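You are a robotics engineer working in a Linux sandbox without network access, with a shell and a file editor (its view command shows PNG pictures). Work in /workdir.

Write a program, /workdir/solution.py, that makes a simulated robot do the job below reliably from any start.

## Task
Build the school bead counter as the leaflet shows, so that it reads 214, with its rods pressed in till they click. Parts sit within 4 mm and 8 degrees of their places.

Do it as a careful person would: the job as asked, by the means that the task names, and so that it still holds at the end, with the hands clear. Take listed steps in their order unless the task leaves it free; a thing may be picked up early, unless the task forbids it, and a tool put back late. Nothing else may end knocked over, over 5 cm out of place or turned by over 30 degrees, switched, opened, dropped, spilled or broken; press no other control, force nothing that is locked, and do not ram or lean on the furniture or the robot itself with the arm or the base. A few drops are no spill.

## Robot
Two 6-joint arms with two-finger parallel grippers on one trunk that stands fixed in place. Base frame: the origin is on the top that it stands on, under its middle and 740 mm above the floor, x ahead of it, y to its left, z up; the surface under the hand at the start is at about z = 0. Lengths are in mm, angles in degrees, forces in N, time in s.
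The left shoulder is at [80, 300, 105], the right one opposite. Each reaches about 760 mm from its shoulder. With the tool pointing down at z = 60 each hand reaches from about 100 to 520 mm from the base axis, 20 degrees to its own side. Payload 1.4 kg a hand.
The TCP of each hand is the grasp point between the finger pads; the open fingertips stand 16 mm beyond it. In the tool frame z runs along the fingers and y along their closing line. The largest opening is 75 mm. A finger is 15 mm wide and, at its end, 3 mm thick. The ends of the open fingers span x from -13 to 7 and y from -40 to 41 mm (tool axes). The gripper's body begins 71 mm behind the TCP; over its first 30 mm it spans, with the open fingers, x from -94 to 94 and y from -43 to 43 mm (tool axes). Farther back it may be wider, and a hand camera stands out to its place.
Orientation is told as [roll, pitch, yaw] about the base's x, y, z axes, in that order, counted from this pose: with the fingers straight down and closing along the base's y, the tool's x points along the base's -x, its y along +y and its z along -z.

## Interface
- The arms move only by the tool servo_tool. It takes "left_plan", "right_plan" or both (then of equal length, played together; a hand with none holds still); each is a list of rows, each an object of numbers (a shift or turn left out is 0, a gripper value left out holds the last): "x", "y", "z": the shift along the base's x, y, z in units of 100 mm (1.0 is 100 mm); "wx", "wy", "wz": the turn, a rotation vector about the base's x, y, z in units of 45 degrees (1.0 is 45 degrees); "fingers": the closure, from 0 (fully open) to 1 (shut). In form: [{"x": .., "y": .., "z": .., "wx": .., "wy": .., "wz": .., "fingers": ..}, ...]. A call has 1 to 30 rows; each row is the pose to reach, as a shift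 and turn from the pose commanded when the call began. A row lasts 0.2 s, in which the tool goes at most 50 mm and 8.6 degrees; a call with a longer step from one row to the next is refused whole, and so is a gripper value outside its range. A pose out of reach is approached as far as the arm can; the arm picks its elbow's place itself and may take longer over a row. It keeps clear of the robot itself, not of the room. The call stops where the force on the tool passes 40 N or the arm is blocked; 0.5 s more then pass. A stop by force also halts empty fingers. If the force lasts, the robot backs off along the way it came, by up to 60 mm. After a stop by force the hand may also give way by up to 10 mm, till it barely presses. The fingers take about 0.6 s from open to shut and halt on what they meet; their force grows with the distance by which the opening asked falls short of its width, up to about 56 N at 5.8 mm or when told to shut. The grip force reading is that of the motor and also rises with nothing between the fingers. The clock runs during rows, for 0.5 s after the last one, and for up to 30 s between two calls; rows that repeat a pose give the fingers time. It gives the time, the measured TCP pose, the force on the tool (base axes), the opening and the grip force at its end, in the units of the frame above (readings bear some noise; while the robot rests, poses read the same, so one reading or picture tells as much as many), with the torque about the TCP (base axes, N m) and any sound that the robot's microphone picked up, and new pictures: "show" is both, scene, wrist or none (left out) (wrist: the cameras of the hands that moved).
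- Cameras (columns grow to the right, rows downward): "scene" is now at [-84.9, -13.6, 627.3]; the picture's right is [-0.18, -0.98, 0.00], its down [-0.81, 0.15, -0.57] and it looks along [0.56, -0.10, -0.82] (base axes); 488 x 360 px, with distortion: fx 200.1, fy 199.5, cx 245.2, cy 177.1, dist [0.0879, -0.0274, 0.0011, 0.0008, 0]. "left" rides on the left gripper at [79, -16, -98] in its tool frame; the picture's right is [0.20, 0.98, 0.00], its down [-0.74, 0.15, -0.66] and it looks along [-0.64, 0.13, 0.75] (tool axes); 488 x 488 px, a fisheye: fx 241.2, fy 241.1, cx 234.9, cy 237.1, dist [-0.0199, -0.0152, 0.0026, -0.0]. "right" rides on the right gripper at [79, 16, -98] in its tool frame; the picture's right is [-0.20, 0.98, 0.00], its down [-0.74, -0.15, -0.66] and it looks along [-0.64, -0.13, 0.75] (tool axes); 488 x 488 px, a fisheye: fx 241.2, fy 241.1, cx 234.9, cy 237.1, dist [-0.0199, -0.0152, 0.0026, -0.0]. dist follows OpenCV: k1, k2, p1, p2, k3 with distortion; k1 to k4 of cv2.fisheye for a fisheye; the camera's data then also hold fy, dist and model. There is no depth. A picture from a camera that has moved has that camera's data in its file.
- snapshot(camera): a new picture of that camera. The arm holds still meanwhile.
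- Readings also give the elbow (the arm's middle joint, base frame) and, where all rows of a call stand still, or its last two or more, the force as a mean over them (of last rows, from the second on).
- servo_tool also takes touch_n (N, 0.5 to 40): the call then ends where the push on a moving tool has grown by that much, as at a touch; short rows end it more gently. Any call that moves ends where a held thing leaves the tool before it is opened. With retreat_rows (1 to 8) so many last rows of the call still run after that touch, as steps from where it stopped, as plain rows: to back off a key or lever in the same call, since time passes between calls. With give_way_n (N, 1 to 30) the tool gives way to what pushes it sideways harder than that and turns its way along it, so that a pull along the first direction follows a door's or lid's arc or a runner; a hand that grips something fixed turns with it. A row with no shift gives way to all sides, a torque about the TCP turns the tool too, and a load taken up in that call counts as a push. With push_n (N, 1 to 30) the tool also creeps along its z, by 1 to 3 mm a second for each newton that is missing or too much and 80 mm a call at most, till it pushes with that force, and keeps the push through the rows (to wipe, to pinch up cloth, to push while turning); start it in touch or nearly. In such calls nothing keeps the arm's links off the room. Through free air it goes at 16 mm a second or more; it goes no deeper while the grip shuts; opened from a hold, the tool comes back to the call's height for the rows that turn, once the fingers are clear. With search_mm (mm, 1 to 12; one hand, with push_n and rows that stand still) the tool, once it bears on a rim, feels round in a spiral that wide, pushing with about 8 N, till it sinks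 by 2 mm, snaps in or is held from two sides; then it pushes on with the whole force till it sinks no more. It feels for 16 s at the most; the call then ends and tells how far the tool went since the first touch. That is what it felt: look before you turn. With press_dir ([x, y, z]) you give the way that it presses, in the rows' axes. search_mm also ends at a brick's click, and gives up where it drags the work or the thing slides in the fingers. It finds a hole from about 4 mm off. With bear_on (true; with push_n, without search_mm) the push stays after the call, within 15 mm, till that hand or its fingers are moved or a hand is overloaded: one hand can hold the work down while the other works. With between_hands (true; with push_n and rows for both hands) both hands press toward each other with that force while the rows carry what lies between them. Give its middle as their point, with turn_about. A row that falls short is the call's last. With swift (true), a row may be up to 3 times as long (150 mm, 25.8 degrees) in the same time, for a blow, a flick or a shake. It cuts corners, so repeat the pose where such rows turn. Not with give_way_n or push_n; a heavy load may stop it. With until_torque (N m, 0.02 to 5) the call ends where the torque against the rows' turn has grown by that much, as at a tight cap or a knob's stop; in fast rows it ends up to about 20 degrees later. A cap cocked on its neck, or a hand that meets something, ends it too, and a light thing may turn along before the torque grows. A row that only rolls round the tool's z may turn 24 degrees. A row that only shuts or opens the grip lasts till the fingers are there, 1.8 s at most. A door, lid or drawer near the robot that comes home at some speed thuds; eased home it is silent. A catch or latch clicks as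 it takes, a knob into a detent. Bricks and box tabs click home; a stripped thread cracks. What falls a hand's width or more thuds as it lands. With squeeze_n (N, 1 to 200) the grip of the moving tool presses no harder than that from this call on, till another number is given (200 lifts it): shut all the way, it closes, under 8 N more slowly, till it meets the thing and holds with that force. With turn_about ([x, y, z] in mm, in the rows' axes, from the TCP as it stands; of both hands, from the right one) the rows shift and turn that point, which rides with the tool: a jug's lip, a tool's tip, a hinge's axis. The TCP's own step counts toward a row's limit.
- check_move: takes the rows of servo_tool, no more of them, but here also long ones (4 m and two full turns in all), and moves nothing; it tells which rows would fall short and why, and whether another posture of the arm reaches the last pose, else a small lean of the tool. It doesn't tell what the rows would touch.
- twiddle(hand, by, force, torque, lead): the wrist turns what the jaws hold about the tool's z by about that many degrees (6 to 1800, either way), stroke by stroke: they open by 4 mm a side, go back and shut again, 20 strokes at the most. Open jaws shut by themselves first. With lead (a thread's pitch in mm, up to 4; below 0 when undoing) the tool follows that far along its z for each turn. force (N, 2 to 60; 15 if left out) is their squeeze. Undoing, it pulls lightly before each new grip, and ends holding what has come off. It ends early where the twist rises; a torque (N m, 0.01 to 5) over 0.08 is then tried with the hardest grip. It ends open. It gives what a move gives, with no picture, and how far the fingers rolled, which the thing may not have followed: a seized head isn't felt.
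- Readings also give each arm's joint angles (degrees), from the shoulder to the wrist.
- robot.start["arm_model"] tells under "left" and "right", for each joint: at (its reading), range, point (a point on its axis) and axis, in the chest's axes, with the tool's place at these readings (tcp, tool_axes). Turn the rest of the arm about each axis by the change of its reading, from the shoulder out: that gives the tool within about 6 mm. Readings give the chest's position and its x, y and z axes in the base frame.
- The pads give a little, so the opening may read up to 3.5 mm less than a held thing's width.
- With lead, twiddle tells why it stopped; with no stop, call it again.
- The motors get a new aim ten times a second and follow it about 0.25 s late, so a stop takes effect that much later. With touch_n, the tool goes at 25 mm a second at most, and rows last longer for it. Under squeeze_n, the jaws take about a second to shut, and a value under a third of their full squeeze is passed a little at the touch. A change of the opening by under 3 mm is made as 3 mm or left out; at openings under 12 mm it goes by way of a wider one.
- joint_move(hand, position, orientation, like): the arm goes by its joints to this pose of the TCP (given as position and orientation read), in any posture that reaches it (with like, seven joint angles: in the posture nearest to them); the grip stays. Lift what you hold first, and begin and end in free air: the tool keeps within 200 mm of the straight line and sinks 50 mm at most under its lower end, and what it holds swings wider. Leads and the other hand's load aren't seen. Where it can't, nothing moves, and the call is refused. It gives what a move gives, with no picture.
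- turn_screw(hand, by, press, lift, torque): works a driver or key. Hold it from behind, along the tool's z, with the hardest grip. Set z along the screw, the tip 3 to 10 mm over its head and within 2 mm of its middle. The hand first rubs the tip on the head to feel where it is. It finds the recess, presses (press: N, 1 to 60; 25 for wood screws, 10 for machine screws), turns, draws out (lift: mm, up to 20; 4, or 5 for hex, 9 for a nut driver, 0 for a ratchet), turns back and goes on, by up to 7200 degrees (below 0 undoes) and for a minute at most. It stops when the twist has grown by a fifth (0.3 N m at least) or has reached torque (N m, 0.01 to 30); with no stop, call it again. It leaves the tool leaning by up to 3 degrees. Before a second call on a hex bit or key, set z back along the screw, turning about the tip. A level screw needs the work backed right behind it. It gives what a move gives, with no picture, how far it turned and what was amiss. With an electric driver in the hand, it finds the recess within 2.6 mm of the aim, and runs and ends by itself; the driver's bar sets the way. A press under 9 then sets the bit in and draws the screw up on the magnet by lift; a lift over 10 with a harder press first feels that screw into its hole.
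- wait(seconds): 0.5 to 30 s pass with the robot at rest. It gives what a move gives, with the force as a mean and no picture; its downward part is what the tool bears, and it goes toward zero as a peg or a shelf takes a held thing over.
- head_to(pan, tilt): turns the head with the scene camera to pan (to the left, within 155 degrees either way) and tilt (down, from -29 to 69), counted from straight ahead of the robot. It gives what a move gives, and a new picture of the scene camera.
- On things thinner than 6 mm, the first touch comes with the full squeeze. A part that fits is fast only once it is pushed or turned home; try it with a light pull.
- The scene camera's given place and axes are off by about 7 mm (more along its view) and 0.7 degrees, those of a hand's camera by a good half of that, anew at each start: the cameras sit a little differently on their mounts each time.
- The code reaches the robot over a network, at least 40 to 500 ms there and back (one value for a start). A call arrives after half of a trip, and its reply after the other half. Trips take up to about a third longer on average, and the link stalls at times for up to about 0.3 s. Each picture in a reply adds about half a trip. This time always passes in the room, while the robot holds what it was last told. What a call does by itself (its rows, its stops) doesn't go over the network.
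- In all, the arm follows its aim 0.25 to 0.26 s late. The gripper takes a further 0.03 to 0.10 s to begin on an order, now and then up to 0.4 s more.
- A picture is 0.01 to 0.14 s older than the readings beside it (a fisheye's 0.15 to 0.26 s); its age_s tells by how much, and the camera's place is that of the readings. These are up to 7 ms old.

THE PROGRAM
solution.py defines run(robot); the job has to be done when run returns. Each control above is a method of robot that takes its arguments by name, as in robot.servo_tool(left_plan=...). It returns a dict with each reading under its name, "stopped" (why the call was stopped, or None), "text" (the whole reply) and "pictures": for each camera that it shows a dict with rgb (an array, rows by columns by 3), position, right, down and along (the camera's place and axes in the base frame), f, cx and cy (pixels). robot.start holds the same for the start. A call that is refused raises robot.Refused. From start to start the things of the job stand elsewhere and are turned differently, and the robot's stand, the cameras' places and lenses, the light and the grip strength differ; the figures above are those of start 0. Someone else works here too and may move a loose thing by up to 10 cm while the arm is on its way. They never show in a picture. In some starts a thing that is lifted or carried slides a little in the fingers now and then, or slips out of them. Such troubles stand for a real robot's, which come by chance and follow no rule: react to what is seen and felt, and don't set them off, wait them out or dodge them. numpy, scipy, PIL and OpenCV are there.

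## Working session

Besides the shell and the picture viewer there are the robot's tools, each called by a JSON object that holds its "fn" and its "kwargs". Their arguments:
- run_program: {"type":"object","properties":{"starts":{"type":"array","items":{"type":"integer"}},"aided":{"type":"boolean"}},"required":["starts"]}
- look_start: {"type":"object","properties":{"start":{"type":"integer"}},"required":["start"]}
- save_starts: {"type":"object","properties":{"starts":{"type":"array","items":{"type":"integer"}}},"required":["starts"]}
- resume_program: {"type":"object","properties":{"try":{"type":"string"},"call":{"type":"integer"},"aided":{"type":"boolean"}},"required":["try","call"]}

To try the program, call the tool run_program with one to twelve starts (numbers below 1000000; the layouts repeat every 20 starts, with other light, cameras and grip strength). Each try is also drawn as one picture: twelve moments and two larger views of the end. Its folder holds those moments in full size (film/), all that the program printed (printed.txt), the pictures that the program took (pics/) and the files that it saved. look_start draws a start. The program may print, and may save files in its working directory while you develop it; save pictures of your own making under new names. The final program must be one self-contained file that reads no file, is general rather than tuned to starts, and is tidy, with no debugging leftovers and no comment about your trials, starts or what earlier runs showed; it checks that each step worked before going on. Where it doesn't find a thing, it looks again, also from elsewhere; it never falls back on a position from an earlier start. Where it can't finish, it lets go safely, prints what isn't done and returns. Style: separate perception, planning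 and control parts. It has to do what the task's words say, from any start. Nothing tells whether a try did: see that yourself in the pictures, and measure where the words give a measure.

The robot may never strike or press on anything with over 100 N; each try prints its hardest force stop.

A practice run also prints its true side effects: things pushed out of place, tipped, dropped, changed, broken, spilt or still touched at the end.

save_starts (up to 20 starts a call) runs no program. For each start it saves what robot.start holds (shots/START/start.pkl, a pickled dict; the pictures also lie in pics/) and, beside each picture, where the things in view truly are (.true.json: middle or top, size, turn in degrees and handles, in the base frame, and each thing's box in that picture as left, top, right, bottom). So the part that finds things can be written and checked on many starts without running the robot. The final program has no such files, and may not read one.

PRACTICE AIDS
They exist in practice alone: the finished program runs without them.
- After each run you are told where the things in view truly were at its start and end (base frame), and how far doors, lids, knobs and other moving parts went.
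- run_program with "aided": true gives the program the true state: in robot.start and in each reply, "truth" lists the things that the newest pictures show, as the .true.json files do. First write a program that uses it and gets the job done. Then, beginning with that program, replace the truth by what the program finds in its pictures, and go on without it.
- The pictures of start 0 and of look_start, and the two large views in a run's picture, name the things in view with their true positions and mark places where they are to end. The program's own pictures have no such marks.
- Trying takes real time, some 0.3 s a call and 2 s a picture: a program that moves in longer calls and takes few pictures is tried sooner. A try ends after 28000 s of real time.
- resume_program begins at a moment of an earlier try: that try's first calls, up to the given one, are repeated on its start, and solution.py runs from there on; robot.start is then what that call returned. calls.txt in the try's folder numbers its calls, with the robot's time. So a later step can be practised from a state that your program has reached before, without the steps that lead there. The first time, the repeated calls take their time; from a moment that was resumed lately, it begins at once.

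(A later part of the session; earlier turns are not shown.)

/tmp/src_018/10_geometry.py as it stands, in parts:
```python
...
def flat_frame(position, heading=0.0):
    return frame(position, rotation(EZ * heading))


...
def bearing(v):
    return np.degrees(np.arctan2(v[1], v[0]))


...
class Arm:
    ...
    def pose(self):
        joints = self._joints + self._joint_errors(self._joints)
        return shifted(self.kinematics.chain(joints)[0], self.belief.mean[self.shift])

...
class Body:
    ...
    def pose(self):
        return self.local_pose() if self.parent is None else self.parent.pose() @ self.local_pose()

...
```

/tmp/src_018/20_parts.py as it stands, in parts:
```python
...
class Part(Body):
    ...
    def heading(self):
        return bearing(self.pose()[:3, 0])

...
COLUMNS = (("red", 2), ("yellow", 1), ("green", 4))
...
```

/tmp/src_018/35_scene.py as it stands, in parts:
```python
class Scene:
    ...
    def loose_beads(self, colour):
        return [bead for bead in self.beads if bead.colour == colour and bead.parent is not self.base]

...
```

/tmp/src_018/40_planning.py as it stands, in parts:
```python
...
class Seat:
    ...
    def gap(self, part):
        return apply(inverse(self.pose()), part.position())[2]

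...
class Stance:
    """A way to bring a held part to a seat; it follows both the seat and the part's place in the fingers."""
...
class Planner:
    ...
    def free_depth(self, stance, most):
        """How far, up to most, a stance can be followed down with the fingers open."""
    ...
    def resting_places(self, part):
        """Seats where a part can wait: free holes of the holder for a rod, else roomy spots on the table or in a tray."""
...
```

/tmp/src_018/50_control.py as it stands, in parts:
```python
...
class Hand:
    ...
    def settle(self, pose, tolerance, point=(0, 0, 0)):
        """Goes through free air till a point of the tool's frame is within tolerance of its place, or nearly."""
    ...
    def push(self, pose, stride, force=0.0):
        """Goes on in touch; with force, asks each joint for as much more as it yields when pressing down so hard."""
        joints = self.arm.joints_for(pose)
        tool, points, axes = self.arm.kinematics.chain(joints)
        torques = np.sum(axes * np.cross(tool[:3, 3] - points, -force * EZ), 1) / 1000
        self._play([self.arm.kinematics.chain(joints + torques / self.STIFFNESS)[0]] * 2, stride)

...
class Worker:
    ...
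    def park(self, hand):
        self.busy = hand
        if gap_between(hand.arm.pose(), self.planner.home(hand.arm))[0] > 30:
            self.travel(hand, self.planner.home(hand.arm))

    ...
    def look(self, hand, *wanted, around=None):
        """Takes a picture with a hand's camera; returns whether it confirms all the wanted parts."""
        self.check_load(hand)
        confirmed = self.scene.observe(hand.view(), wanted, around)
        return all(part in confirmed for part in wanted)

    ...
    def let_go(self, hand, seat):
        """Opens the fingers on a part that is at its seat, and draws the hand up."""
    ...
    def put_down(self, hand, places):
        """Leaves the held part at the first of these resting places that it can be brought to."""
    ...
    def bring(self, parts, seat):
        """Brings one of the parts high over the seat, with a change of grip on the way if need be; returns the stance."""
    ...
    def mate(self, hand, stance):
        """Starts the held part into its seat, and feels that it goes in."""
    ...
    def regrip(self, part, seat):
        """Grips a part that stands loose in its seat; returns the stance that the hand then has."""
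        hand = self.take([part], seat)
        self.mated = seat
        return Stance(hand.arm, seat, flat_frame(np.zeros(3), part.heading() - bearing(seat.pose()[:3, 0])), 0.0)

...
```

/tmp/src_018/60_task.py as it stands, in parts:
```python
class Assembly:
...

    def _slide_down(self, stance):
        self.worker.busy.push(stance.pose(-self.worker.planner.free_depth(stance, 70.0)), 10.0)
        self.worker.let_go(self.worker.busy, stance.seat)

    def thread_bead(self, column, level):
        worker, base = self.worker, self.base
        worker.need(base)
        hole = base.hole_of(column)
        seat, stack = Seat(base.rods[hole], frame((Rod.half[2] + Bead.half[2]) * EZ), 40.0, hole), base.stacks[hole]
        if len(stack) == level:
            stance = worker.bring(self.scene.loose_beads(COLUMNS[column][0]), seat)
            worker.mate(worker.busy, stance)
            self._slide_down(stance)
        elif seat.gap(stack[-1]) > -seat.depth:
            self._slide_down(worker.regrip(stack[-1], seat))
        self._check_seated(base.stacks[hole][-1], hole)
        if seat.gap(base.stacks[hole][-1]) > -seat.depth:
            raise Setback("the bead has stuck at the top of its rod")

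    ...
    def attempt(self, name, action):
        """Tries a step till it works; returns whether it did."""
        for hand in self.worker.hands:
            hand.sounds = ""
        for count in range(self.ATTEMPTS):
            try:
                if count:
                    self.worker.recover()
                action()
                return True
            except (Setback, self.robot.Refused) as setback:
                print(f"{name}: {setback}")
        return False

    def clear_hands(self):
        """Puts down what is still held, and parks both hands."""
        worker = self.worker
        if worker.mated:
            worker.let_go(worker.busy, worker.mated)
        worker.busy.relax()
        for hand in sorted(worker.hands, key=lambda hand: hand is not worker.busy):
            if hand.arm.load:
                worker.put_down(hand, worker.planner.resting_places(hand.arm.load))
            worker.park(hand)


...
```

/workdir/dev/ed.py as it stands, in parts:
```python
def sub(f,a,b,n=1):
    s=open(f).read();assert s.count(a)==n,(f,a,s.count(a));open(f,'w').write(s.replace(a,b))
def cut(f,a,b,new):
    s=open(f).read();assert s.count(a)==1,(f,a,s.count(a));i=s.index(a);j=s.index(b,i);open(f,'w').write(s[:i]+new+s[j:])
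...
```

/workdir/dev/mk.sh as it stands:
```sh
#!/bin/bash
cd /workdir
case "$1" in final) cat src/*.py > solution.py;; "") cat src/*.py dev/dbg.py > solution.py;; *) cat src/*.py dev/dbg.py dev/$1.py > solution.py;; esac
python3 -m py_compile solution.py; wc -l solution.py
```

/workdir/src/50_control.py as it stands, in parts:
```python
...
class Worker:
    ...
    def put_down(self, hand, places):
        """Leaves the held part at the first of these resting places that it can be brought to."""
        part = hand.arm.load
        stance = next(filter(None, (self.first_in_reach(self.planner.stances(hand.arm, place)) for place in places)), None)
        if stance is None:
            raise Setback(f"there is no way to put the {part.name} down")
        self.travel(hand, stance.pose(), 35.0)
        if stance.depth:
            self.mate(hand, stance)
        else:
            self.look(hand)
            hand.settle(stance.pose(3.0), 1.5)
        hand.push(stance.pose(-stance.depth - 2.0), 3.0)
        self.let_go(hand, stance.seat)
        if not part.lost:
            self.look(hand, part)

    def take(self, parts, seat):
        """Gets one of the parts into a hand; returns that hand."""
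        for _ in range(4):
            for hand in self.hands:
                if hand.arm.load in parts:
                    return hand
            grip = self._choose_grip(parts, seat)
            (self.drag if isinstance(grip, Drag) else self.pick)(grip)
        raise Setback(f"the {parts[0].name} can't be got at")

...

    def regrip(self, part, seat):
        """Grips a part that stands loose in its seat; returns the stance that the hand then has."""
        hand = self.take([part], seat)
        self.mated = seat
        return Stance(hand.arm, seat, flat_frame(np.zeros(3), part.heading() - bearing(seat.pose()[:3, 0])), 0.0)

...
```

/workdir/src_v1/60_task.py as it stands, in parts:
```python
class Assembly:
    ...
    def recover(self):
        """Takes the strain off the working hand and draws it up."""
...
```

```bash
cd /workdir; python3 - <<'E'
import sys;sys.path.insert(0,'dev')
from ed import *
cut(T,"    def _slide_down(self, stance):","    def thread_bead(","")
sub(T,"""        if len(stack) == level:
            stance = worker.bring(self.scene.loose_beads(COLUMNS[column][0]), seat)
            worker.mate(worker.busy, stance)
            self._slide_down(stance)
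        elif seat.gap(stack[-1]) > -seat.depth:
            self._slide_down(worker.regrip(stack[-1], seat))
""","""        if len(stack) == level or seat.gap(stack[-1]) > -seat.depth:
            stance = worker.bring(stack[level:] or self.scene.loose_beads(COLUMNS[column][0]), seat)
            worker.mate(worker.busy, stance)
            worker.busy.push(stance.pose(-worker.planner.free_depth(stance, 70.0)), 10.0)
            worker.let_go(worker.busy, seat)
""")
sub(C,"""            self.look(hand)
            hand.settle(stance.pose(3.0), 1.5)
""","""            self.look(hand)
            with contextlib.suppress(Setback):
                hand.settle(stance.pose(3.0), 1.5)
""")
sub(T,'''        """Tries a step till it works; returns whether it did."""''','''        """Tries a step till it works, each third time with a new grip on its part; returns whether it did."""''')
sub(T,"""                if count:
                    self.worker.recover()
""","""                if count:
                    self.worker.recover()
                if count and count % 3 == 0:
                    self.worker.unload(self.worker.busy)
""")
sub(T,"""            if hand.arm.load:
                worker.put_down(hand, worker.planner.resting_places(hand.arm.load))
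            worker.park(hand)""","""            worker.unload(hand)
            worker.park(hand)""")
sub(C,"""    def take(self, parts, seat):""","""    def unload(self, hand):
        if hand.arm.load:
            self.put_down(hand, self.planner.resting_places(hand.arm.load))

    def take(self, parts, seat):""")
sub(C,'''    def regrip(self, part, seat):
        """Grips a part that stands loose in its seat; returns the stance that the hand then has."""
        hand = self.take([part], seat)
        self.mated = seat
        return Stance(hand.arm, seat, flat_frame(np.zeros(3), part.heading() - bearing(seat.pose()[:3, 0])), 0.0)''',
'''    def regrip(self, rod, seat):
        """Grips a rod that stands loose in its seat; returns the stance that the hand then has."""
        hand = self.take([rod], seat)
        self.mated = seat
        return Stance(hand.arm, seat, flat_frame(np.zeros(3), rod.heading() - bearing(seat.pose()[:3, 0])), 0.0)''')
E
cat dev/ed.py; sed -n 60,85p src/60_task.py; cat src/20_parts.py
```

```text
def sub(f,a,b,n=1):
    s=open(f).read();assert s.count(a)==n,(f,a,s.count(a));open(f,'w').write(s.replace(a,b))
def cut(f,a,b,new):
    s=open(f).read();assert s.count(a)==1,(f,a,s.count(a));i=s.index(a);j=s.index(b,i);open(f,'w').write(s[:i]+new+s[j:])
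G,P,V,S,PL,C,T=['/workdir/src/%s.py'%n for n in('10_geometry','20_parts','30_vision','35_scene','40_planning','50_control','60_task')]
            if not worker.heard("snap"):
                self.scene.dropped(stance.part)
                raise Setback("the rod hasn't clicked")
        worker.look(worker.busy, base)

    def _check_seated(self, part, hole):
        """Makes sure that a part shows in the counter, or else that it lies nowhere else."""
        if not self.worker.confirm(part):
            self.scene.dropped(part)
            if not self.worker.locate(part):
                self.base.attach(part, hole)
            if part.parent is not self.base:
                raise Setback(f"the {part.name} has fallen off")

    def thread_bead(self, column, level):
        worker, base = self.worker, self.base
        worker.need(base)
        hole = base.hole_of(column)
        seat, stack = Seat(base.rods[hole], frame((Rod.half[2] + Bead.half[2]) * EZ), 40.0, hole), base.stacks[hole]
        if len(stack) == level or seat.gap(stack[-1]) > -seat.depth:
            stance = worker.bring(stack[level:] or self.scene.loose_beads(COLUMNS[column][0]), seat)
            worker.mate(worker.busy, stance)
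            worker.busy.push(stance.pose(-worker.planner.free_depth(stance, 70.0)), 10.0)
            worker.let_go(worker.busy, seat)
        self._check_seated(base.stacks[hole][-1], hole)
        if seat.gap(base.stacks[hole][-1]) > -seat.depth:


SIDES = ((EX, EY), (-EX, EY), (EY, EX), (-EY, EX))


def straight_edge(start, end, outward, spacing, trim=2.0):
    """Outline samples along a straight edge: rows of point, tangent and outward direction."""
    start, end = np.asarray(start, float), np.asarray(end, float)
    along = unit(end - start)
    count = max(2, int(np.linalg.norm(end - start) / spacing))
    points = np.linspace(start + trim * along, end - trim * along, count)
    return np.stack(np.broadcast_arrays(points, along, np.asarray(outward, float)), axis=1)


def round_edge(centre, radius, count):
    """Outline samples round a level circle."""
    outward = ring(1, 0, count)
    return np.stack([centre + radius * outward, np.cross(EZ, outward), outward], axis=1)


def silhouette(cloud, eye, angles, first=EZ):
    """Outline samples of a convex cloud of points, at these angles from the direction first."""
    sight = unit(cloud.mean(0) - eye)
    across = unit(np.cross(sight, first + 1e-6))
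    outward = np.outer(np.cos(np.radians(angles)), np.cross(across, sight)) + np.outer(np.sin(np.radians(angles)), across)
    rays = (cloud - eye) / ((cloud - eye) @ sight)[:, None]
    return np.stack([cloud[np.argmax(rays @ outward.T, axis=0)], np.cross(sight, outward), outward], axis=1)


def side_angle(half, out, eye):
    """The angle (rad) under which the height of a box's side shows from eye; below 0 where it faces away."""
    sight = eye - half * (out + EZ)
    return 2 * half[2] * (sight @ out) / (sight @ sight)


def top_edges(half, eye, spacing):
    """Outline samples of a box's top, without the edges whose side is seen as a mere sliver."""
    return [straight_edge(half * (out + EZ - along), half * (out + EZ + along), out, spacing)
            for out, along in SIDES if not -0.003 < side_angle(half, out, eye) < 0.014]


class Solid:
    """A box or cylinder at a fixed pose, for tests of clearance and of sight."""

    def __init__(self, pose, half, is_round=False):
        self.pose, self.half, self.is_round = pose, np.asarray(half, float), is_round
        self._inverse = inverse(pose)

    def distance(self, points):
        local = np.abs(apply(self._inverse, points))
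        if self.is_round:
            beyond = np.stack([np.hypot(local[..., 0], local[..., 1]), local[..., 2]], -1) - self.half[1:]
        else:
            beyond = local - self.half
        return np.linalg.norm(np.maximum(beyond, 0), axis=-1) + np.minimum(beyond.max(-1), 0)

    def hides(self, eye, points, margin):
        """Which points lie behind or in this solid, widened sideways by margin, as seen from eye."""
        eye, points = apply(self._inverse, eye), apply(self._inverse, points)
        half, rays = self.half + margin * np.array([1, 1, 0.3]), points - eye + 1e-9
        near, far = (-half - eye) / rays, (half - eye) / rays
        enter, leave = np.minimum(near, far).max(-1), np.maximum(near, far).min(-1)
        if self.is_round:
            square = np.sum(rays[..., :2] ** 2, -1)
            nearest = -(rays[..., :2] @ eye[:2]) / square
            chord = np.sqrt(np.maximum(nearest ** 2 + (half[0] ** 2 - eye[:2] @ eye[:2]) / square, 0))
            enter, leave = np.maximum(enter, nearest - chord), np.minimum(leave, nearest + chord)
        return (enter < leave) & (enter < 1) & (leave > 0)


class Part(Body):
    """A body with a shape: a box or an upright cylinder about its own origin.

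    known tells that it has had a place, lost that this place is in doubt, and fell that it may rest
    in any of its POSTURES: a roll about its length, a slope along it, and a handicap.
    swell is how far outside the shape its edges show in pictures, and stray_merit what an edge
    counts that doesn't bound its colour. Fingers come at it along its spine, with one of its
    OPENINGS. It has slid in them if its features, or else its whole outline, then fit better by
    slide_gain. It is pushed PROBE deep toward its seat, and is in once it gets deeper than ENTERED.
    """
    name = "part"
    half = np.zeros(3)
    spine = np.zeros(3)
    is_round = False
    in_gripper = False
    features = ()
    colour = None
    stray_merit = 0.0
    least_support = 0.5
    least_merit = 0.25
    slide_gain = 0.1
    edge_sigma = 0.6
    SWELL_SIGMA = [0.3]
    SLIDE_SIGMA = np.array([4.0, 0.3, 6.0, 0.3, 7.0, 0.0])
    LYING = np.eye(4)

    def __init__(self, belief, parent=None):
        super().__init__(belief, parent=parent)
        self.swell = belief.add(self.SWELL_SIGMA)
        self.known, self.lost, self.fell, self.roll = False, True, False, 0

    def loosen(self, sigma):
        super().loosen(np.multiply(sigma, [1, 1, 1, 1, 1, not self.is_round]))

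    def stir(self, sigma):
        """Adds doubt about a loose part: shifts along and turns about the axes of the base frame."""
        ways, axis = np.eye(6), self.pose()[:3, 2]
        ways[3:, 3:] -= self.is_round * np.outer(axis, axis)
        self.belief.loosen(self.block, sigma, ways)

    def is_held(self):
        return isinstance(self.parent, Arm)

    def root(self):
        """The part that this one stands in or on, or else this part itself."""
        return self.parent.root() if isinstance(self.parent, Part) else self

    def outline(self, eye):
        """Samples of the edges that show from eye, in the part's own frame."""
        raise NotImplementedError

    def marks(self):
        """The points by which a search finds the part: the two ends of its top."""
        return self.half * [[-1, 0, 1], [1, 0, 1]]

    def solids(self):
        return [Solid(self.pose(), self.half, self.is_round)]

    def covers(self, point, margin=0.0):
        """Whether the point lies under or over the part."""
        return bool(np.all(np.abs(apply(inverse(self.pose()), point))[:2] < self.half[:2] + margin))

    def heading(self):
        return bearing(self.pose()[:3, 0])

    def underside(self):
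        return apply(self.pose(), -self.half[2] * EZ)


COLUMNS = (("red", 2), ("yellow", 1), ("green", 4))


class Base(Part):
    """The wooden base with its three holes, which are counted along its x.

    sense is positive once its labels have shown that x runs from the hundreds to the units.
    """
    name = "base"
    half = np.array([100.0, 40.0, 15.0])
    least_support = 0.68
    PITCH = 60.0
    HOLE_DEPTH = 20.0

    def __init__(self, belief):
        super().__init__(belief)
        self.rods = [None, None, None]
        self.stacks = [[], [], []]
        self.sense = 0.0

    def mouth(self, hole):
        """The middle of a hole's mouth in the base's frame."""
        return np.array([(hole - 1) * self.PITCH, 0.0, self.half[2]])

    def hole_of(self, column):
        return column if self.sense > 0 else 2 - column

    def holes_for(self, part):
        """The holes in or over which a loose part could sit."""
        if isinstance(part, Bead):
            return [self.hole_of(column) for column, (colour, _) in enumerate(COLUMNS) if colour == part.colour and all(self.rods)]
        if isinstance(part, Rod):
            return [hole for hole in range(3) if self.rods[hole] is None]
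        return [1] * all(self.rods)

    def place_for(self, part, hole=1):
        """Where the middle of a further rod, bead or rail belongs, in the base's frame."""
        if isinstance(part, Bead):
            return self.mouth(hole) + (2 * len(self.stacks[hole]) + 1) * part.half[2] * EZ
        foot = self.mouth(hole) - self.HOLE_DEPTH * EZ
        return foot + (part.half[2] if isinstance(part, Rod) else 2 * Rod.half[2] + part.half[2] - part.SOCKET_DEPTH) * EZ

    def perches_for(self, part, hole):
        """The heights over its place at which a part that drops to a hole may stick, each with its doubt."""
        if isinstance(part, Rod):
            return [(9.0, [0, 0, 6, 1, 1, 0])]
        cocked = (self.mouth(hole)[2] - self.HOLE_DEPTH + 2 * Rod.half[2] - self.place_for(part, hole)[2], [2, 2, 3, 20, 20, 0])
        return [(0.0, 0.0)] + isinstance(part, Bead) * [cocked]

    def attach(self, part, hole, height=0.0, sigma=0.0):
        part.lost, part.roll = False, 0
        part.place(frame(self.place_for(part, hole) + height * EZ), part.SEATED_SIGMA + sigma, self, -part.half[2] * EZ)
        if isinstance(part, Bead):
            self.stacks[hole].append(part)
        elif isinstance(part, Rod):
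            self.rods[hole] = part

    def detach(self, part):
        self.rods = [None if rod is part else rod for rod in self.rods]
        self.stacks = [[bead for bead in stack if bead is not part] for stack in self.stacks]

    def outline(self, eye):
        holes = [round_edge(self.mouth(i) - 1.4 * EZ, 5.4, 12) for i in range(3) if self.rods[i] is None]
        return np.vstack(top_edges(self.half, eye, 5.0) + holes)


class RodTop(Part):
    """The far rim of the upper end of a rod that is held from above: it shows against the dark between the fingers."""
    in_gripper = True
    colour = "dark"
    SWELL_SIGMA = [0.2]

    def outline(self, eye):
        rim = round_edge(Rod.half[2] * EZ, 4.3, 96)
        hold = self.parent.local_pose()
        aside = rim[:, 0] * [1, 1, 0] @ hold[1, :3] * np.sign(apply(hold, eye)[1])
        rim = rim[(rim[:, 2] @ eye < 0) & (aside > 0) & (aside < 3.3) & (hold[2, 2] < -0.8)]
        rim[:, 2] = EZ
        return rim


class RodTip(Part):
    """The lower end of a held rod."""
    SWELL_SIGMA = [0.2]

    def outline(self, eye):
        return silhouette(-Rod.END, eye, np.linspace(-42, 42, 13), -EZ)


class Rod(Part):
    name = "rod"
    half = np.array([5.0, 5.0, 75.0])
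    spine = 72 * EZ
    is_round = True
    slide_gain = 0.45
    OPENINGS, PROBE, ENTERED = (34,), 13.0, 4.5
    HELD_SIGMA = np.array([0.8, 0.3, 1.5, 0.5, 0.7, 0.0])
    SLIDE_SIGMA = np.array([1.5, 0.3, 6.0, 0.3, 5.0, 0.0])
    SEATED_SIGMA = np.array([0.2, 0.2, 0.3, 0.7, 0.7, 0.0])
    POSTURES = ((0, 8, 0.1), (0, -8, 0.1))
    LYING = frame(axes=rotation(90 * EY))
    END = np.vstack([ring(4.3, 75.0, 36), ring(5.0, 74.3, 36)])

    def __init__(self, belief, holder):
        super().__init__(belief, holder)
        self.features = (RodTop(belief, self), RodTip(belief, self))

    @property
    def least_support(self):
        return 0.45 if self.parent else 0.55

    @property
    def least_merit(self):
        """A fallen rod needs sharp edges, or the grain of the table would pass for one."""
        return 0.55 if self.fell else 0.25

    def marks(self):
        return self.half * [-EZ, EZ]

    def outline(self, eye):
        facing = unit(eye * [1, 1, 0])
        sine = min(0.9, self.half[0] / np.hypot(*eye[:2]))
        edges = []
        for sign in (1, -1):
            out = facing * sine + sign * np.cross(EZ, facing) * np.sqrt(1 - sine ** 2)
            edges.append(straight_edge(5 * out - 74 * EZ, 5 * out + 74 * EZ, out, 3.0))
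            edges.append(silhouette(sign * self.END, eye, np.linspace(-45, 45, 7), sign * EZ))
        return np.vstack(edges)


class Bead(Part):
    half = np.array([17.0, 17.0, 6.5])
    is_round = True
    least_support = 0.45
    edge_sigma = 1.2
    OPENINGS, PROBE, ENTERED = (50, 44), 15.0, 7.5
    HELD_SIGMA = np.array([1.2, 0.4, 1.5, 0.7, 2.0, 0.0])
    SEATED_SIGMA = np.array([0.8, 0.8, 0.5, 0.5, 0.5, 0.0])
    POSTURES = ((0, 0, 0.0), (0, 5, 0.4))
    _HULL = np.vstack([ring(13.6 + 3.2 * np.cos(angle), sign * (3.3 + 3.2 * np.sin(angle)), 72)
                       for sign in (1, -1) for angle in np.linspace(0, np.pi / 2, 5)])

    def __init__(self, belief, colour):
        super().__init__(belief)
        self.colour, self.name = colour, colour + " bead"

    @property
    def stray_merit(self):
        return 0.7 * self.is_held()

    def marks(self):
        return np.zeros((1, 3))

    def outline(self, eye):
        """The silhouette; from close by also the near rims of the top and of the hole, as the top mirrors the room."""
        edges = [silhouette(self._HULL, eye, np.arange(0, 360, 7.5))]
        for radius, z, count in ((15.9, 5.55, 30), (5.6, 6.0, 24)) if self.is_held() else ():
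            rim = round_edge(z * EZ, radius, count)
            edges.append(rim[rim[:, 2] @ unit(eye * [1, 1, 0]) > radius / 28])
        return np.vstack(edges)


class Rail(Part):
    """The rail; its z is upward however it lies, and roll tells how far its sockets are turned about x from below."""
    name = "rail"
    spine = 72 * EX
    colour = "blue"
    stray_merit = 0.7
    OPENINGS, PROBE, ENTERED = (50, 40, 34), 12.0, 6.0
    HELD_SIGMA = np.array([1.5, 0.4, 1.5, 0.7, 2.0, 0.7])
    SEATED_SIGMA = np.array([2.0, 2.0, 3.0, 1.5, 2.0, 1.0])
    POSTURES = tuple((roll, slope, 0.12 * bool(slope) + 0.02 * bool(roll)) for roll in (0, 90) for slope in (0, 7, -7))
    UPRIGHT = np.array([82.5, 13.0, 9.0])
    ROUNDING = 0.4
    SOCKET_DEPTH = 10.0

    @property
    def half(self):
        return self.UPRIGHT[[0, 2, 1]] if self.roll % 180 else self.UPRIGHT

    @property
    def least_support(self):
        """A rail that lies about needs more, or folds of blue cloth would pass for it."""
        return 0.5 if self.parent else 0.66

    def outline(self, eye):
        """The edges of the top, and the lower edges of the sides that show broadly: at a slant these mirror the room."""
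        edges, half = [], self.half - self.ROUNDING
        for out, along in SIDES:
            middle = half * (out + EZ)
            edges.append(straight_edge(middle - half * along, middle + half * along, out, 2.0 + 2.0 * along[0]))
            if side_angle(half, out, eye) > 0.025:
                middle = half * (out - EZ)
                edges.append(straight_edge(middle - half * along, middle + half * along, out, 3.0 + 3.0 * along[0]))
        return np.vstack(edges)


class Tray(Part):
    """A white tray with a low rim."""
    colour = "white"
    least_support = 0.6
    FLOOR = 4.0

    def __init__(self, belief, name, length, width):
        super().__init__(belief)
        self.name, self.half = name, np.array([length, width, 13.0]) / 2

    def outline(self, eye):
        edges = []
        for out, along in SIDES:
            middle = self.half * (out + EZ)
            if (eye - middle) @ out < 0.2 * eye[2]:
                edges.append(straight_edge(middle - self.half * along, middle + self.half * along, out, 8.0, 14.0))
        return np.vstack(edges)

    def solids(self):
        return [Solid(self.pose() @ frame((self.half - 2.0) * out), self.half * (1 - np.abs(out)) + 2.0 * np.abs(out))
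                for out in (EX, -EX, EY, -EY)]


class Holder(Part):
    """The block in the rod tray in which the rods stand."""
    name = "rod holder"
    half = np.array([75.0, 15.0, 13.0])
    least_support = 0.4
    OFF_MIDDLE = 40.0
    PITCH = 55.0
    HOLE_DEPTH = 24.0

    def __init__(self, belief, tray):
        super().__init__(belief, tray)
        self.rods = [None, None, None]

    def mouth(self, hole):
        return np.array([(hole - 1) * self.PITCH, 0.0, self.half[2]])

    def holes_for(self, part):
        return [hole for hole in range(3) if self.rods[hole] is None and isinstance(part, Rod)]

    def perches_for(self, part, hole):
        return [()]

    def attach(self, rod, hole):
        rod.place(frame(self.mouth(hole) + (rod.half[2] - self.HOLE_DEPTH) * EZ), [0.4, 0.4, 0.3, 0.8, 0.8, 0.0], self, -rod.half * EZ)
        self.rods[hole] = rod

    def detach(self, part):
        self.rods = [None if rod is part else rod for rod in self.rods]

    def outline(self, eye):
        return np.vstack(top_edges(self.half, eye, 5.0))


class Fingers(Part):
    """The two fingers of a hand, which show where its camera sits relative to them."""
    in_gripper = True
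    colour = "dark"
    FRONT = np.array([[5.0, 3.2, 16.0], [5.1, 7.9, -11.0], [5.2, 21.9, -45.0]])
    BACK = np.array([[-6.9, 0.1, 16.0], [-41.3, 1.9, -22.0]])
    SWELL_SIGMA = [0.05]

    def _both(self, points):
        return [(points + EY * self.parent.opening / 2) * [1, sign, 1] for sign in (1, -1)]

    def outline(self, eye):
        edges = []
        for front, back in zip(self._both(self.FRONT), self._both(self.BACK)):
            out = EY * np.sign(front[0, 1])
            edges += [straight_edge(a, b, out, 2.0) for a, b in zip(front, front[1:])]
            edges.append(straight_edge(back[0], back[1], -out, 2.5, 4.0))
            edges.append(straight_edge(front[0] * [1, 0, 1] + back[0] * EY, front[0], EZ, 0.7, 0.6))
        return np.vstack(edges)

    def hulls(self):
        """Convex clouds of points that together cover the gripper, in the tool's frame."""
        levels = [np.array([[x, y, z] for x in (back, 5.5) for y in (0.0, thick)])
                  for z, back, thick in ((16.3, -7.3, 3.3), (-11.0, -32.0, 8.0), (-53.0, -72.0, 25.0), (-66.0, -88.0, 25.0))]
        pieces = [piece for a, b in zip(levels, levels[1:]) for piece in self._both(np.vstack([a, b]))]
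        rack = np.array(list(itertools.product((-92.0, 7.0), (-42.0, 42.0), (-63.0, -92.0))))
        return pieces + [rack, np.array(list(itertools.product((-70.0, -15.0), (-30.0, 30.0), (-85.0, -170.0))))]
```

```bash
cd /workdir; dev/mk.sh fault
```

```text
2740 solution.py
```

{"fn": "run_program", "kwargs": {"starts": [68,70,72], "aided": true}}

```text
start 68: the program ran to its end; ended at 602 s after 386 calls; force stops 0; side effects: none; picture: runs/020_start68/film.png
truly, at the start (base frame, mm): bead counter base middle [212.0, -121.0, 15.0], turned 172.0 degrees; red bead middle [177.0, 184.0, 7.0], turned 75.0 degrees; red bead middle [235.0, 52.0, 11.0], turned -90.0 degrees; yellow bead middle [235.0, 100.0, 11.0], turned -90.0 degrees; green bead middle [170.0, 120.0, 7.0], turned -26.0 degrees; green bead middle [308.0, 161.0, 11.0], turned 83.0 degrees; green bead middle [291.0, 76.0, 11.0], turned -90.0 degrees; green bead middle [291.0, 28.0, 11.0], turned -90.0 degrees; blue top rail middle [241.0, -390.0, 13.0], turned -90.0 degrees; wooden counter rod middle [313.0, -335.0, 81.0], turned -90.0 degrees; wooden counter rod middle [313.0, -390.0, 81.0], turned -90.0 degrees; wooden counter rod middle [313.0, -445.0, 81.0], turned -90.0 degrees; teal t-shirt middle [327.0, 369.0, 37.0], its own corners (two of the hem, then the upper outer ends) [[327.0, 289.0, 2.0], [316.0, 363.0, 1.0], [421.0, 418.0, 1.0], [244.0, 315.0, 1.0]], the middle of its top edge [341.0, 453.0, 5.0], 19% lying open; white rod tray middle [273.0, -390.0, 15.0], turned -90.0 degrees; bead counter leaflet middle [571.0, -203.0, 133.0], turned -91.0 degrees; white bead tray middle [263.0, 100.0, 7.0], turned -90.0 degrees
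truly, at the end (base frame, mm): bead counter base middle [212.0, -121.0, 15.0], turned 172.0 degrees; red bead middle [271.0, -129.0, 50.0], turned 54.0 degrees; red bead middle [271.0, -129.0, 37.0], turned -98.0 degrees; yellow bead middle [211.0, -121.0, 37.0], turned -68.0 degrees; green bead middle [153.0, -113.0, 63.0], turned 41.0 degrees; green bead middle [152.0, -112.0, 76.0], turned 0.0 degrees; green bead middle [153.0, -113.0, 50.0], turned -52.0 degrees; green bead middle [153.0, -113.0, 37.0], turned -68.0 degrees; blue top rail middle [211.0, -122.0, 159.0], turned -9.0 degrees; wooden counter rod middle [152.0, -112.0, 85.0], turned 12.0 degrees; wooden counter rod middle [211.0, -121.0, 85.0], turned -23.0 degrees; wooden counter rod middle [271.0, -130.0, 85.0], turned -22.0 degrees; teal t-shirt middle [327.0, 369.0, 37.0], its own corners (two of the hem, then the upper outer ends) [[327.0, 289.0, 2.0], [316.0, 363.0, 1.0], [421.0, 418.0, 1.0], [244.0, 315.0, 1.0]], the middle of its top edge [341.0, 453.0, 5.0], 19% lying open; white rod tray middle [273.0, -390.0, 15.0], turned -90.0 degrees; blue shorts middle [332.0, -659.0, 32.0], its own corners (two of the hem, then the upper outer ends) [[296.0, -698.0, 1.0], [412.0, -672.0, 1.0], [366.0, -624.0, 4.0], [334.0, -601.0, 1.0]], the middle of its top edge [361.0, -555.0, 20.0], 23% lying open; sealed plug carton middle [628.0, 475.0, 45.0], turned -84.0 degrees
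[24] FAULT rod lift [ 311.2 -331.1  145.5]
[26] pressing in a rod: fault
[157] FAULT red bead near [ 277.3 -124.8  195.8]
[159] threading a red bead: fault
[361] FAULT side
[361] setting the rail on: there is no way to put the rail down
[383] The bead counter is built and reads 214.
calls 387 pics 83 cpu 77

start 70: the program ran to its end; ended at 640 s after 370 calls; force stops 0; side effects: none; picture: runs/020_start70/film.png
truly, at the start (base frame, mm): bead counter base middle [246.0, -182.0, 15.0], turned -4.0 degrees; red bead middle [131.0, 47.0, 7.0], turned 27.0 degrees; red bead middle [185.0, 2.0, 11.0], turned -90.0 degrees; yellow bead middle [250.0, 180.0, 7.0], turned 30.0 degrees; green bead middle [185.0, 185.0, 7.0], turned 10.0 degrees; green bead middle [241.0, 74.0, 11.0], turned -90.0 degrees; green bead middle [241.0, 26.0, 11.0], turned -90.0 degrees; green bead middle [241.0, -22.0, 11.0], turned -90.0 degrees; blue top rail middle [187.0, -422.0, 13.0], turned -91.0 degrees; wooden counter rod middle [261.0, -369.0, 81.0], turned -91.0 degrees; wooden counter rod middle [259.0, -424.0, 81.0], turned -91.0 degrees; wooden counter rod middle [258.0, -479.0, 81.0], turned -91.0 degrees; teal t-shirt middle [277.0, 320.0, 36.0], its own corners (two of the hem, then the upper outer ends) [[277.0, 239.0, 2.0], [266.0, 313.0, 1.0], [371.0, 368.0, 1.0], [194.0, 265.0, 1.0]], the middle of its top edge [291.0, 403.0, 5.0], 19% lying open; bead counter leaflet middle [518.0, -196.0, 133.0], turned -76.0 degrees; sealed plug carton middle [578.0, 425.0, 45.0], turned -84.0 degrees; white rod tray middle [219.0, -423.0, 15.0], turned -91.0 degrees
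truly, at the end (base frame, mm): bead counter base middle [246.0, -182.0, 15.0], turned -4.0 degrees; red bead middle [186.0, -179.0, 50.0], turned -75.0 degrees; red bead middle [186.0, -179.0, 37.0], turned 174.0 degrees; yellow bead middle [246.0, -182.0, 37.0], turned -26.0 degrees; green bead middle [306.0, -186.0, 76.0], turned -26.0 degrees; green bead middle [305.0, -186.0, 63.0], turned -109.0 degrees; green bead middle [305.0, -186.0, 50.0], turned -109.0 degrees; green bead middle [306.0, -186.0, 37.0], turned -108.0 degrees; blue top rail middle [244.0, -182.0, 159.0], turned -3.0 degrees; wooden counter rod middle [186.0, -178.0, 85.0], turned -34.0 degrees; wooden counter rod middle [245.0, -182.0, 85.0], turned -34.0 degrees; wooden counter rod middle [305.0, -186.0, 85.0], turned -19.0 degrees; white rod tray middle [220.0, -423.0, 15.0], turned -91.0 degrees; teal t-shirt middle [277.0, 320.0, 36.0], its own corners (two of the hem, then the upper outer ends) [[277.0, 239.0, 2.0], [266.0, 313.0, 1.0], [371.0, 368.0, 1.0], [194.0, 265.0, 1.0]], the middle of its top edge [291.0, 403.0, 5.0], 19% lying open; blue shorts middle [282.0, -709.0, 32.0], its own corners (two of the hem, then the upper outer ends) [[246.0, -748.0, 1.0], [362.0, -722.0, 1.0], [316.0, -674.0, 4.0], [284.0, -651.0, 1.0]], the middle of its top edge [311.0, -605.0, 20.0], 23% lying open; sealed plug carton middle [578.0, 425.0, 45.0], turned -84.0 degrees
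[34] FAULT weak
[37] pressing in a rod: the rod hasn't clicked
[116] threading a red bead: the red bead lies otherwise than planned
[219] FAULT green bead near [ 308.9 -187.3  193.1]
[221] threading a green bead: fault
[323] FAULT side
[336] setting the rail on: fault
[368] The bead counter is built and reads 214.
calls 371 pics 85 cpu 80

start 72: the program ran to its end; ended at 458 s after 306 calls; force stops 1, the hardest at 40 N; side effects: none; picture: runs/020_start72/film.png
truly, at the start (base frame, mm): bead counter base middle [190.0, -168.0, 15.0], turned 22.0 degrees; red bead middle [235.0, 148.0, 11.0], turned -90.0 degrees; red bead middle [235.0, 52.0, 11.0], turned -90.0 degrees; yellow bead middle [303.0, 138.0, 11.0], turned 159.0 degrees; green bead middle [301.0, 234.0, 7.0], turned -57.0 degrees; green bead middle [178.0, 122.0, 7.0], turned -177.0 degrees; green bead middle [291.0, 76.0, 11.0], turned -90.0 degrees; green bead middle [291.0, 28.0, 11.0], turned -90.0 degrees; blue top rail middle [264.0, -370.0, 13.0], turned -88.0 degrees; wooden counter rod middle [317.0, -326.0, 81.0], turned -97.0 degrees; wooden counter rod middle [310.0, -380.0, 81.0], turned -97.0 degrees; wooden counter rod middle [303.0, -435.0, 81.0], turned -97.0 degrees; teal t-shirt middle [327.0, 369.0, 37.0], its own corners (two of the hem, then the upper outer ends) [[327.0, 289.0, 2.0], [316.0, 363.0, 1.0], [421.0, 418.0, 1.0], [244.0, 315.0, 1.0]], the middle of its top edge [341.0, 453.0, 5.0], 19% lying open; white rod tray middle [271.0, -375.0, 15.0], turned -97.0 degrees; bead counter leaflet middle [578.0, -145.0, 133.0], turned -101.0 degrees; white bead tray middle [263.0, 100.0, 7.0], turned -90.0 degrees
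truly, at the end (base frame, mm): bead counter base middle [190.0, -169.0, 15.0], turned 22.0 degrees; red bead middle [235.0, 148.0, 11.0], turned -90.0 degrees; red bead middle [235.0, 52.0, 11.0], turned -90.0 degrees; yellow bead middle [303.0, 138.0, 11.0], turned 159.0 degrees; green bead middle [301.0, 234.0, 7.0], turned -57.0 degrees; green bead middle [178.0, 122.0, 7.0], turned -177.0 degrees; green bead middle [291.0, 76.0, 11.0], turned -90.0 degrees; green bead middle [291.0, 28.0, 11.0], turned -90.0 degrees; blue top rail middle [265.0, -370.0, 13.0], turned -88.0 degrees; wooden counter rod middle [246.0, -146.0, 85.0], turned -54.0 degrees; wooden counter rod middle [190.0, -169.0, 85.0], turned -23.0 degrees; wooden counter rod middle [135.0, -190.0, 85.0], turned -77.0 degrees; teal t-shirt middle [327.0, 369.0, 37.0], its own corners (two of the hem, then the upper outer ends) [[327.0, 289.0, 2.0], [316.0, 363.0, 1.0], [421.0, 418.0, 1.0], [244.0, 315.0, 1.0]], the middle of its top edge [341.0, 453.0, 5.0], 19% lying open; white rod tray middle [271.0, -375.0, 15.0], turned -97.0 degrees; blue shorts middle [332.0, -659.0, 32.0], its own corners (two of the hem, then the upper outer ends) [[296.0, -698.0, 1.0], [412.0, -672.0, 1.0], [366.0, -624.0, 4.0], [334.0, -601.0, 1.0]], the middle of its top edge [361.0, -555.0, 20.0], 23% lying open; sealed plug carton middle [628.0, 475.0, 45.0], turned -84.0 degrees
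[84] FAULT rod lift [ 299.9 -422.4  126.9]
[86] pressing in a rod: fault
[151] pressing in a rod: the rod hasn't clicked
[174] pressing in a rod: the rod hasn't clicked
[197] pressing in a rod: the rod hasn't clicked
[220] pressing in a rod: the rod hasn't clicked
[249] pressing in a rod: the rod hasn't clicked
[273] pressing in a rod: the rod hasn't clicked
[303] pressing in a rod: the rod hasn't clicked
[303] Not done: pressing in a rod, and the steps after it.
calls 307 pics 58 cpu 54
```

```bash
cd /workdir; awk -F'[][ ]' '$2>=82 && $2<=200' runs/020_start72/trace.txt | sed -E 's/(r!?[0-9]+ ){6,}/r.. /g' | cut -c1-280; grep -c snap runs/020_start72/calls.txt; grep -n "HEARD" runs/020_start72/trace.txt
```

```text
[82 132s] grasped 8.6 [ 8.6  0.  42.9] [-13.    0.  -55.8]
[83 132s] chosen Stance r [ 126. -182.  149.] L13 d-8 m9 25.0 None rejected 0
[84 133s] PRINT FAULT rod lift [ 299.9 -422.4  126.9]
[86 136s] PRINT pressing in a rod: fault
[90 138s] overview [('B', [182.0, -158.0]), ('bt', [252.0, 110.0]), ('rt', [265.0, -363.0]), ('RL', [259.0, -358.0]), ('R', [222.0, 161.0]), ('R', [224.0, 64.0]), ('Y', [291.0, 151.0]), ('G', [166.0, 134.0]), ('G', [288.0, 248.0]), ('G', [280.0, 89.0]), ('G', [280.0, 40.0])]
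[91 140s] lookout r [ 257. -400.  215.] L19 d0 m9 at [ 299.9 -422.7    9. ]
[92 140s] look rt97/H99 RL96 r.. | r [ 299.9 -422.7    9. ] e[ 71.9  -6.7 -16. ] tilt 90 roll 0 lost True true ([228.0, -416.0, 25.0], 99, [7.0, 43.0])
[93 144s] lookout r [ 171. -393.  216.] L28 d-0 m8 at [ 209.9 -422.7    9. ]
[94 144s] look rt99/H99 RL96 r.. | r [ 225.6 -406.1   20.8] e[-2.4  9.9 -4.2] tilt 80 roll 0 lost False true ([228.0, -416.0, 25.0], 99, [7.0, 43.0])
[95 149s] lookout r [ 259. -388.  214.] L33 d51 m6 at [ 225.6 -406.1   20.8]
[96 149s] look B97/r86/r90 rt91/H99 RL94 r96 | r [ 224.7 -404.3   24.1] e[-3.3 11.7 -0.9] tilt 82 roll 0 lost False true ([228.0, -416.0, 25.0], 99, [7.0, 43.0])
[96 149s] chosen NoneType None None [10.0] rejected 0
[97 149s] chosen Grip r [ 228. -405.   39.] L-18 d21 m19 62.5 [10.0] rejected 0
[97 149s] PICK rod r [ 228. -405.   39.] L-18 d21 m19 o 34
[100 160s] look B99 rt99/H99 RL97 r87 | r [ 224.1 -404.7   24.2] e[-3.9 11.3 -0.8] tilt 82 roll 0 lost False true ([228.0, -416.0, 25.0], 99, [7.0, 43.0])
[102 162s] look rt98/H98 RL97 r91 | r [ 224.4 -404.8   24. ] e[-3.6 11.2 -1. ] tilt 81 roll 0 lost False true ([228.0, -416.0, 25.0], 99, [7.0, 43.0])
[106 166s] grasped 8.7 [-0.7 -0.  14. ] [-51.5  -0.  -25.2]
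[106 166s] chosen NoneType None None None rejected 0
[106 166s] PUT DOWN [array([ 299., -422.,  105.]), array([ 305., -368.,  105.]), array([ 312., -313.,  105.])]
[107 166s] chosen Stance r [ 287. -418.  110.] L64 d6 m17 25.6 None rejected 0
[112 176s] look r*99/t99 rt99/H99 RL99 | rt [ 265.4 -362.9    6.5] e[-5.6 12.1 -8.5] | r [ 298.5 -422.2  123.8] e[-2.5 11.8 -0.2] held [ 0.6  0.1  0.3 -0.2 -0.4  0.3]
[114 177s] look r*98/t99 rt99/H99 RL99 | rt [ 265.4 -362.8    6.5] e[-5.6 12.2 -8.5] | r [ 299.4 -421.4  110.8] e[-2.6 11.6 -0.2] held [ 0.5  0.1  0.2 -0.2 -0.6  0.4]
[116 181s] push 0 rest [ 0.4 -0.4  0.6] F [ 0.2 -0.5  0.5] w 8.7
[116 181s] entered [ -0.2  -0.6 -12.4]
[117 182s] push 0 rest [ 0.6 -0.5  2.2] F [0.1 0.4 2. ] w 8.7
[121 186s] look rt99/r99 | r [ 298.1 -421.3   80.6] e[-5.9 13.7 -0.4]
[122 186s] chosen Grip r [ 297. -419.  125.] L13 d-40 m21 71.4 [10.0] rejected 0
[122 186s] PICK rod r [ 297. -419.  125.] L13 d-40 m21 o 34
[125 192s] look rt97/H97/r85 RL99 | rt [ 265.9 -363.     6.5] e[-5.1 12.  -8.5]
[127 194s] look rt99/H99/r90 RL99 | rt [ 265.9 -363.1    6.5] e[-5.1 11.9 -8.5]
[129 196s] grasped 8.7 [ 8.1 -0.  44.9] [-12.9   0.  -55.8]
[130 196s] chosen Stance r [ 125. -183.  151.] L13 d-8 m9 24.3 None rejected 0
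[134 206s] look r*94/t62/t99 B97/r87/r90 rt95/H99 RL99 R99 G88 | B [ 182.7 -158.    15. ] e[-7.3 10.   0. ] | r [ 130.7 -173.7  163.2] e[-6.3  8.3  1.2] held [-0.5 -0.1 -0.3  0.2 -0.  -0. ]
[137 209s] look r*93/t99/t85 B98/r91/r99 bt69 rt99/H99 RL96 R99 G62 G99 | B [ 182.4 -157.9   15. ] e[-7.6 10.1  0. ] | r [ 127.7 -181.5  121.5] e[-7.3  8.5  1.5] held [-0.3 -0.  -0.3 -0.   0.1  0. ]
[139 211s] look r*90/t99/t99 B98/r94/r98 bt73 rt99/H99 RL97 R99 G65 | B [ 182.4 -157.8   15. ] e[-7.6 10.2  0. ] | r [ 127.3 -181.   110.1] e[-7.7  9.   1.1] held [-0.3  0.  -0.3 -0.1  0.1  0. ]
[142 215s] push 0 rest [-0.5  0.1  0.2] F [ 0.7 -0.8  0.8] w 8.7
[142 215s] entered [ -1.1  -0.1 -12.8]
[143 217s] push 17.0 rest [-0.8 -0.6 -0.4] F [ 1.6  0.3 15.7] w 8.7
[145 220s] push 25.0 rest [-1.4 -1.5 -1. ] F [ 1.1 -0.4 22.7] w 8.7
[147 223s] push 33.0 rest [-1.5 -2.3 -2.2] F [-0.1 -0.2 30.4] w 8.7
[151 228s] PRINT pressing in a rod: the rod hasn't clicked
[155 231s] overview [('B', [182.0, -158.0]), ('bt', [252.0, 111.0]), ('rt', [265.0, -363.0]), ('RL', [259.0, -358.0]), ('R', [223.0, 161.0]), ('R', [224.0, 64.0]), ('Y', [291.0, 152.0]), ('G', [166.0, 135.0]), ('G', [289.0, 248.0]), ('G', [280.0, 89.0]), ('G', [281.0, 41.0])]
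[156 234s] lookout r [ 127. -181.  216.] L34 d15 m6 at [ 126.9 -180.7   35. ]
[157 234s] look B95/r89/r96 rt99 r82 r82 R99 G95 | r [ 126.5 -181.2   98.1] e[-7.5  8.8 13.1] seat [-1.  -1.2  4.1  1.  -0.6  0. ]
[158 234s] chosen Grip r [ 126. -184.  131.] L14 d22 m12 65.2 [10.0] rejected 0
[158 234s] PICK rod r [ 126. -184.  131.] L14 d22 m12 o 34
[160 236s] look B95/r74/r91/r96 rt99 RL99 R99 G97 | B [ 182.6 -157.1   15. ] e[-7.4 10.9  0. ]
[162 239s] look B99/r85/r94/r96 rt99/H99 RL99 G57 | B [ 182.4 -157.2   15. ] e[-7.6 10.8  0. ]
[165 242s] grasped 8.7 [ 4.7  0.  32.4] [-12.8  -0.  -55.8]
[166 244s] push 17.0 rest [-2.2 -3.  10.5] F [-1.  -2.5 28. ] w 8.7
[168 248s] push 25.0 rest [-2.2 -2.2 10.6] F [-1.9 -1.5 34.6] w 8.7
[170 252s] HEARD None STOP stopped in row 9 (right hand): the force on the tool passed its limit at 40 N (the readings are from after the stop); the commanded pose is now the measured one
[170 252s] TEXT ['stops so far: 1, the hardest at 40 N', 'stopped in row 9 (right hand): the force on the tool passed its limit at 40 N (the readings are from after the stop); the commanded pose is now the measured one']
[171 253s] TEXT ['stops so far: 1, the hardest at 40 N']
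[172 254s] TEXT ['stops so far: 1, the hardest at 40 N']
[173 255s] TEXT ['stops so far: 1, the hardest at 40 N']
[174 256s] TEXT ['stops so far: 1, the hardest at 40 N']
[174 256s] PRINT pressing in a rod: the rod hasn't clicked
[175 257s] TEXT ['stops so far: 1, the hardest at 40 N']
[177 258s] TEXT ['stops so far: 1, the hardest at 40 N']
[178 258s] overview [('B', [182.0, -157.0]), ('bt', [252.0, 111.0]), ('rt', [265.0, -363.0]), ('RL', [259.0, -358.0]), ('R', [223.0, 161.0]), ('R', [224.0, 64.0]), ('Y', [291.0, 152.0]), ('G', [167.0, 135.0]), ('G', [289.0, 248.0]), ('G', [280.0, 89.0]), ('G', [281.0, 41.0])]
[179 261s] TEXT ['stops so far: 1, the hardest at 40 N']
[179 261s] lookout r [ 145. -146.  216.] L27 d-0 m9 at [ 126.9 -180.1   35. ]
[180 261s] look B85/r90/r91 bt89 rt99 RL99 r89 r!15 r!7 r89 R99 G60 G92 G90 | r [ 126.6 -182.8   89.5] e[-8.4  8.2  4.5] seat [-0.7 -1.2 -4.5  0.9 -0.6  0. ]
[181 261s] chosen Grip r [ 125. -185.  122.] L14 d-23 m14 64.3 [10.0] rejected 0
[181 261s] PICK rod r [ 125. -185.  122.] L14 d-23 m14 o 34
[182 265s] TEXT ['stops so far: 1, the hardest at 40 N']
[183 266s] TEXT ['stops so far: 1, the hardest at 40 N']
[184 266s] look B95/r92/r74/r88 rt99/H99 RL97 R99 G69 G92 G99 | B [ 182.8 -158.1   15. ] e[-7.2  9.9  0. ]
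[185 268s] TEXT ['stops so far: 1, the hardest at 40 N']
[186 268s] look B93/r82/r78/r97 bt76 rt90/H99 RL98 R99 R99 G69 G96 | B [ 182.8 -157.8   15. ] e[-7.2 10.2  0. ]
[187 270s] TEXT ['stops so far: 1, the hardest at 40 N']
[188 271s] TEXT ['stops so far: 1, the hardest at 40 N']
[188 271s] grasped 8.5 [ 5.4 -0.  31. ] [-12.7  -0.  -55.9]
[189 273s] TEXT ['stops so far: 1, the hardest at 40 N']
[189 273s] push 17.0 rest [-0.5 -0.4 -0.2] F [ 0.6 -0.8 17.3] w 8.5
[190 274s] TEXT ['stops so far: 1, the hardest at 40 N']
[191 276s] TEXT ['stops so far: 1, the hardest at 40 N']
[191 276s] push 25.0 rest [-0.6 -0.8 -0.8] F [ 0.2  0.3 22.3] w 8.5
[192 277s] TEXT ['stops so far: 1, the hardest at 40 N']
[193 279s] TEXT ['stops so far: 1, the hardest at 40 N']
[193 279s] push 33.0 rest [-1.  -1.9 -2.2] F [ 0.4 -1.3 30.1] w 8.5
[194 281s] TEXT ['stops so far: 1, the hardest at 40 N']
[195 282s] TEXT ['stops so far: 1, the hardest at 40 N']
[196 283s] TEXT ['stops so far: 1, the hardest at 40 N']
[197 285s] TEXT ['stops so far: 1, the hardest at 40 N']
[197 285s] PRINT pressing in a rod: the rod hasn't clicked
[198 286s] TEXT ['stops so far: 1, the hardest at 40 N']
[200 287s] TEXT ['stops so far: 1, the hardest at 40 N']
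58
27:[41 80s] HEARD snap STOP None
42:[68 114s] HEARD snap STOP None
101:[170 252s] HEARD None STOP stopped in row 9 (right hand): the force on the tool passed its limit at 40 N (the readings are from after the stop); the commanded pose is now the measured one
```

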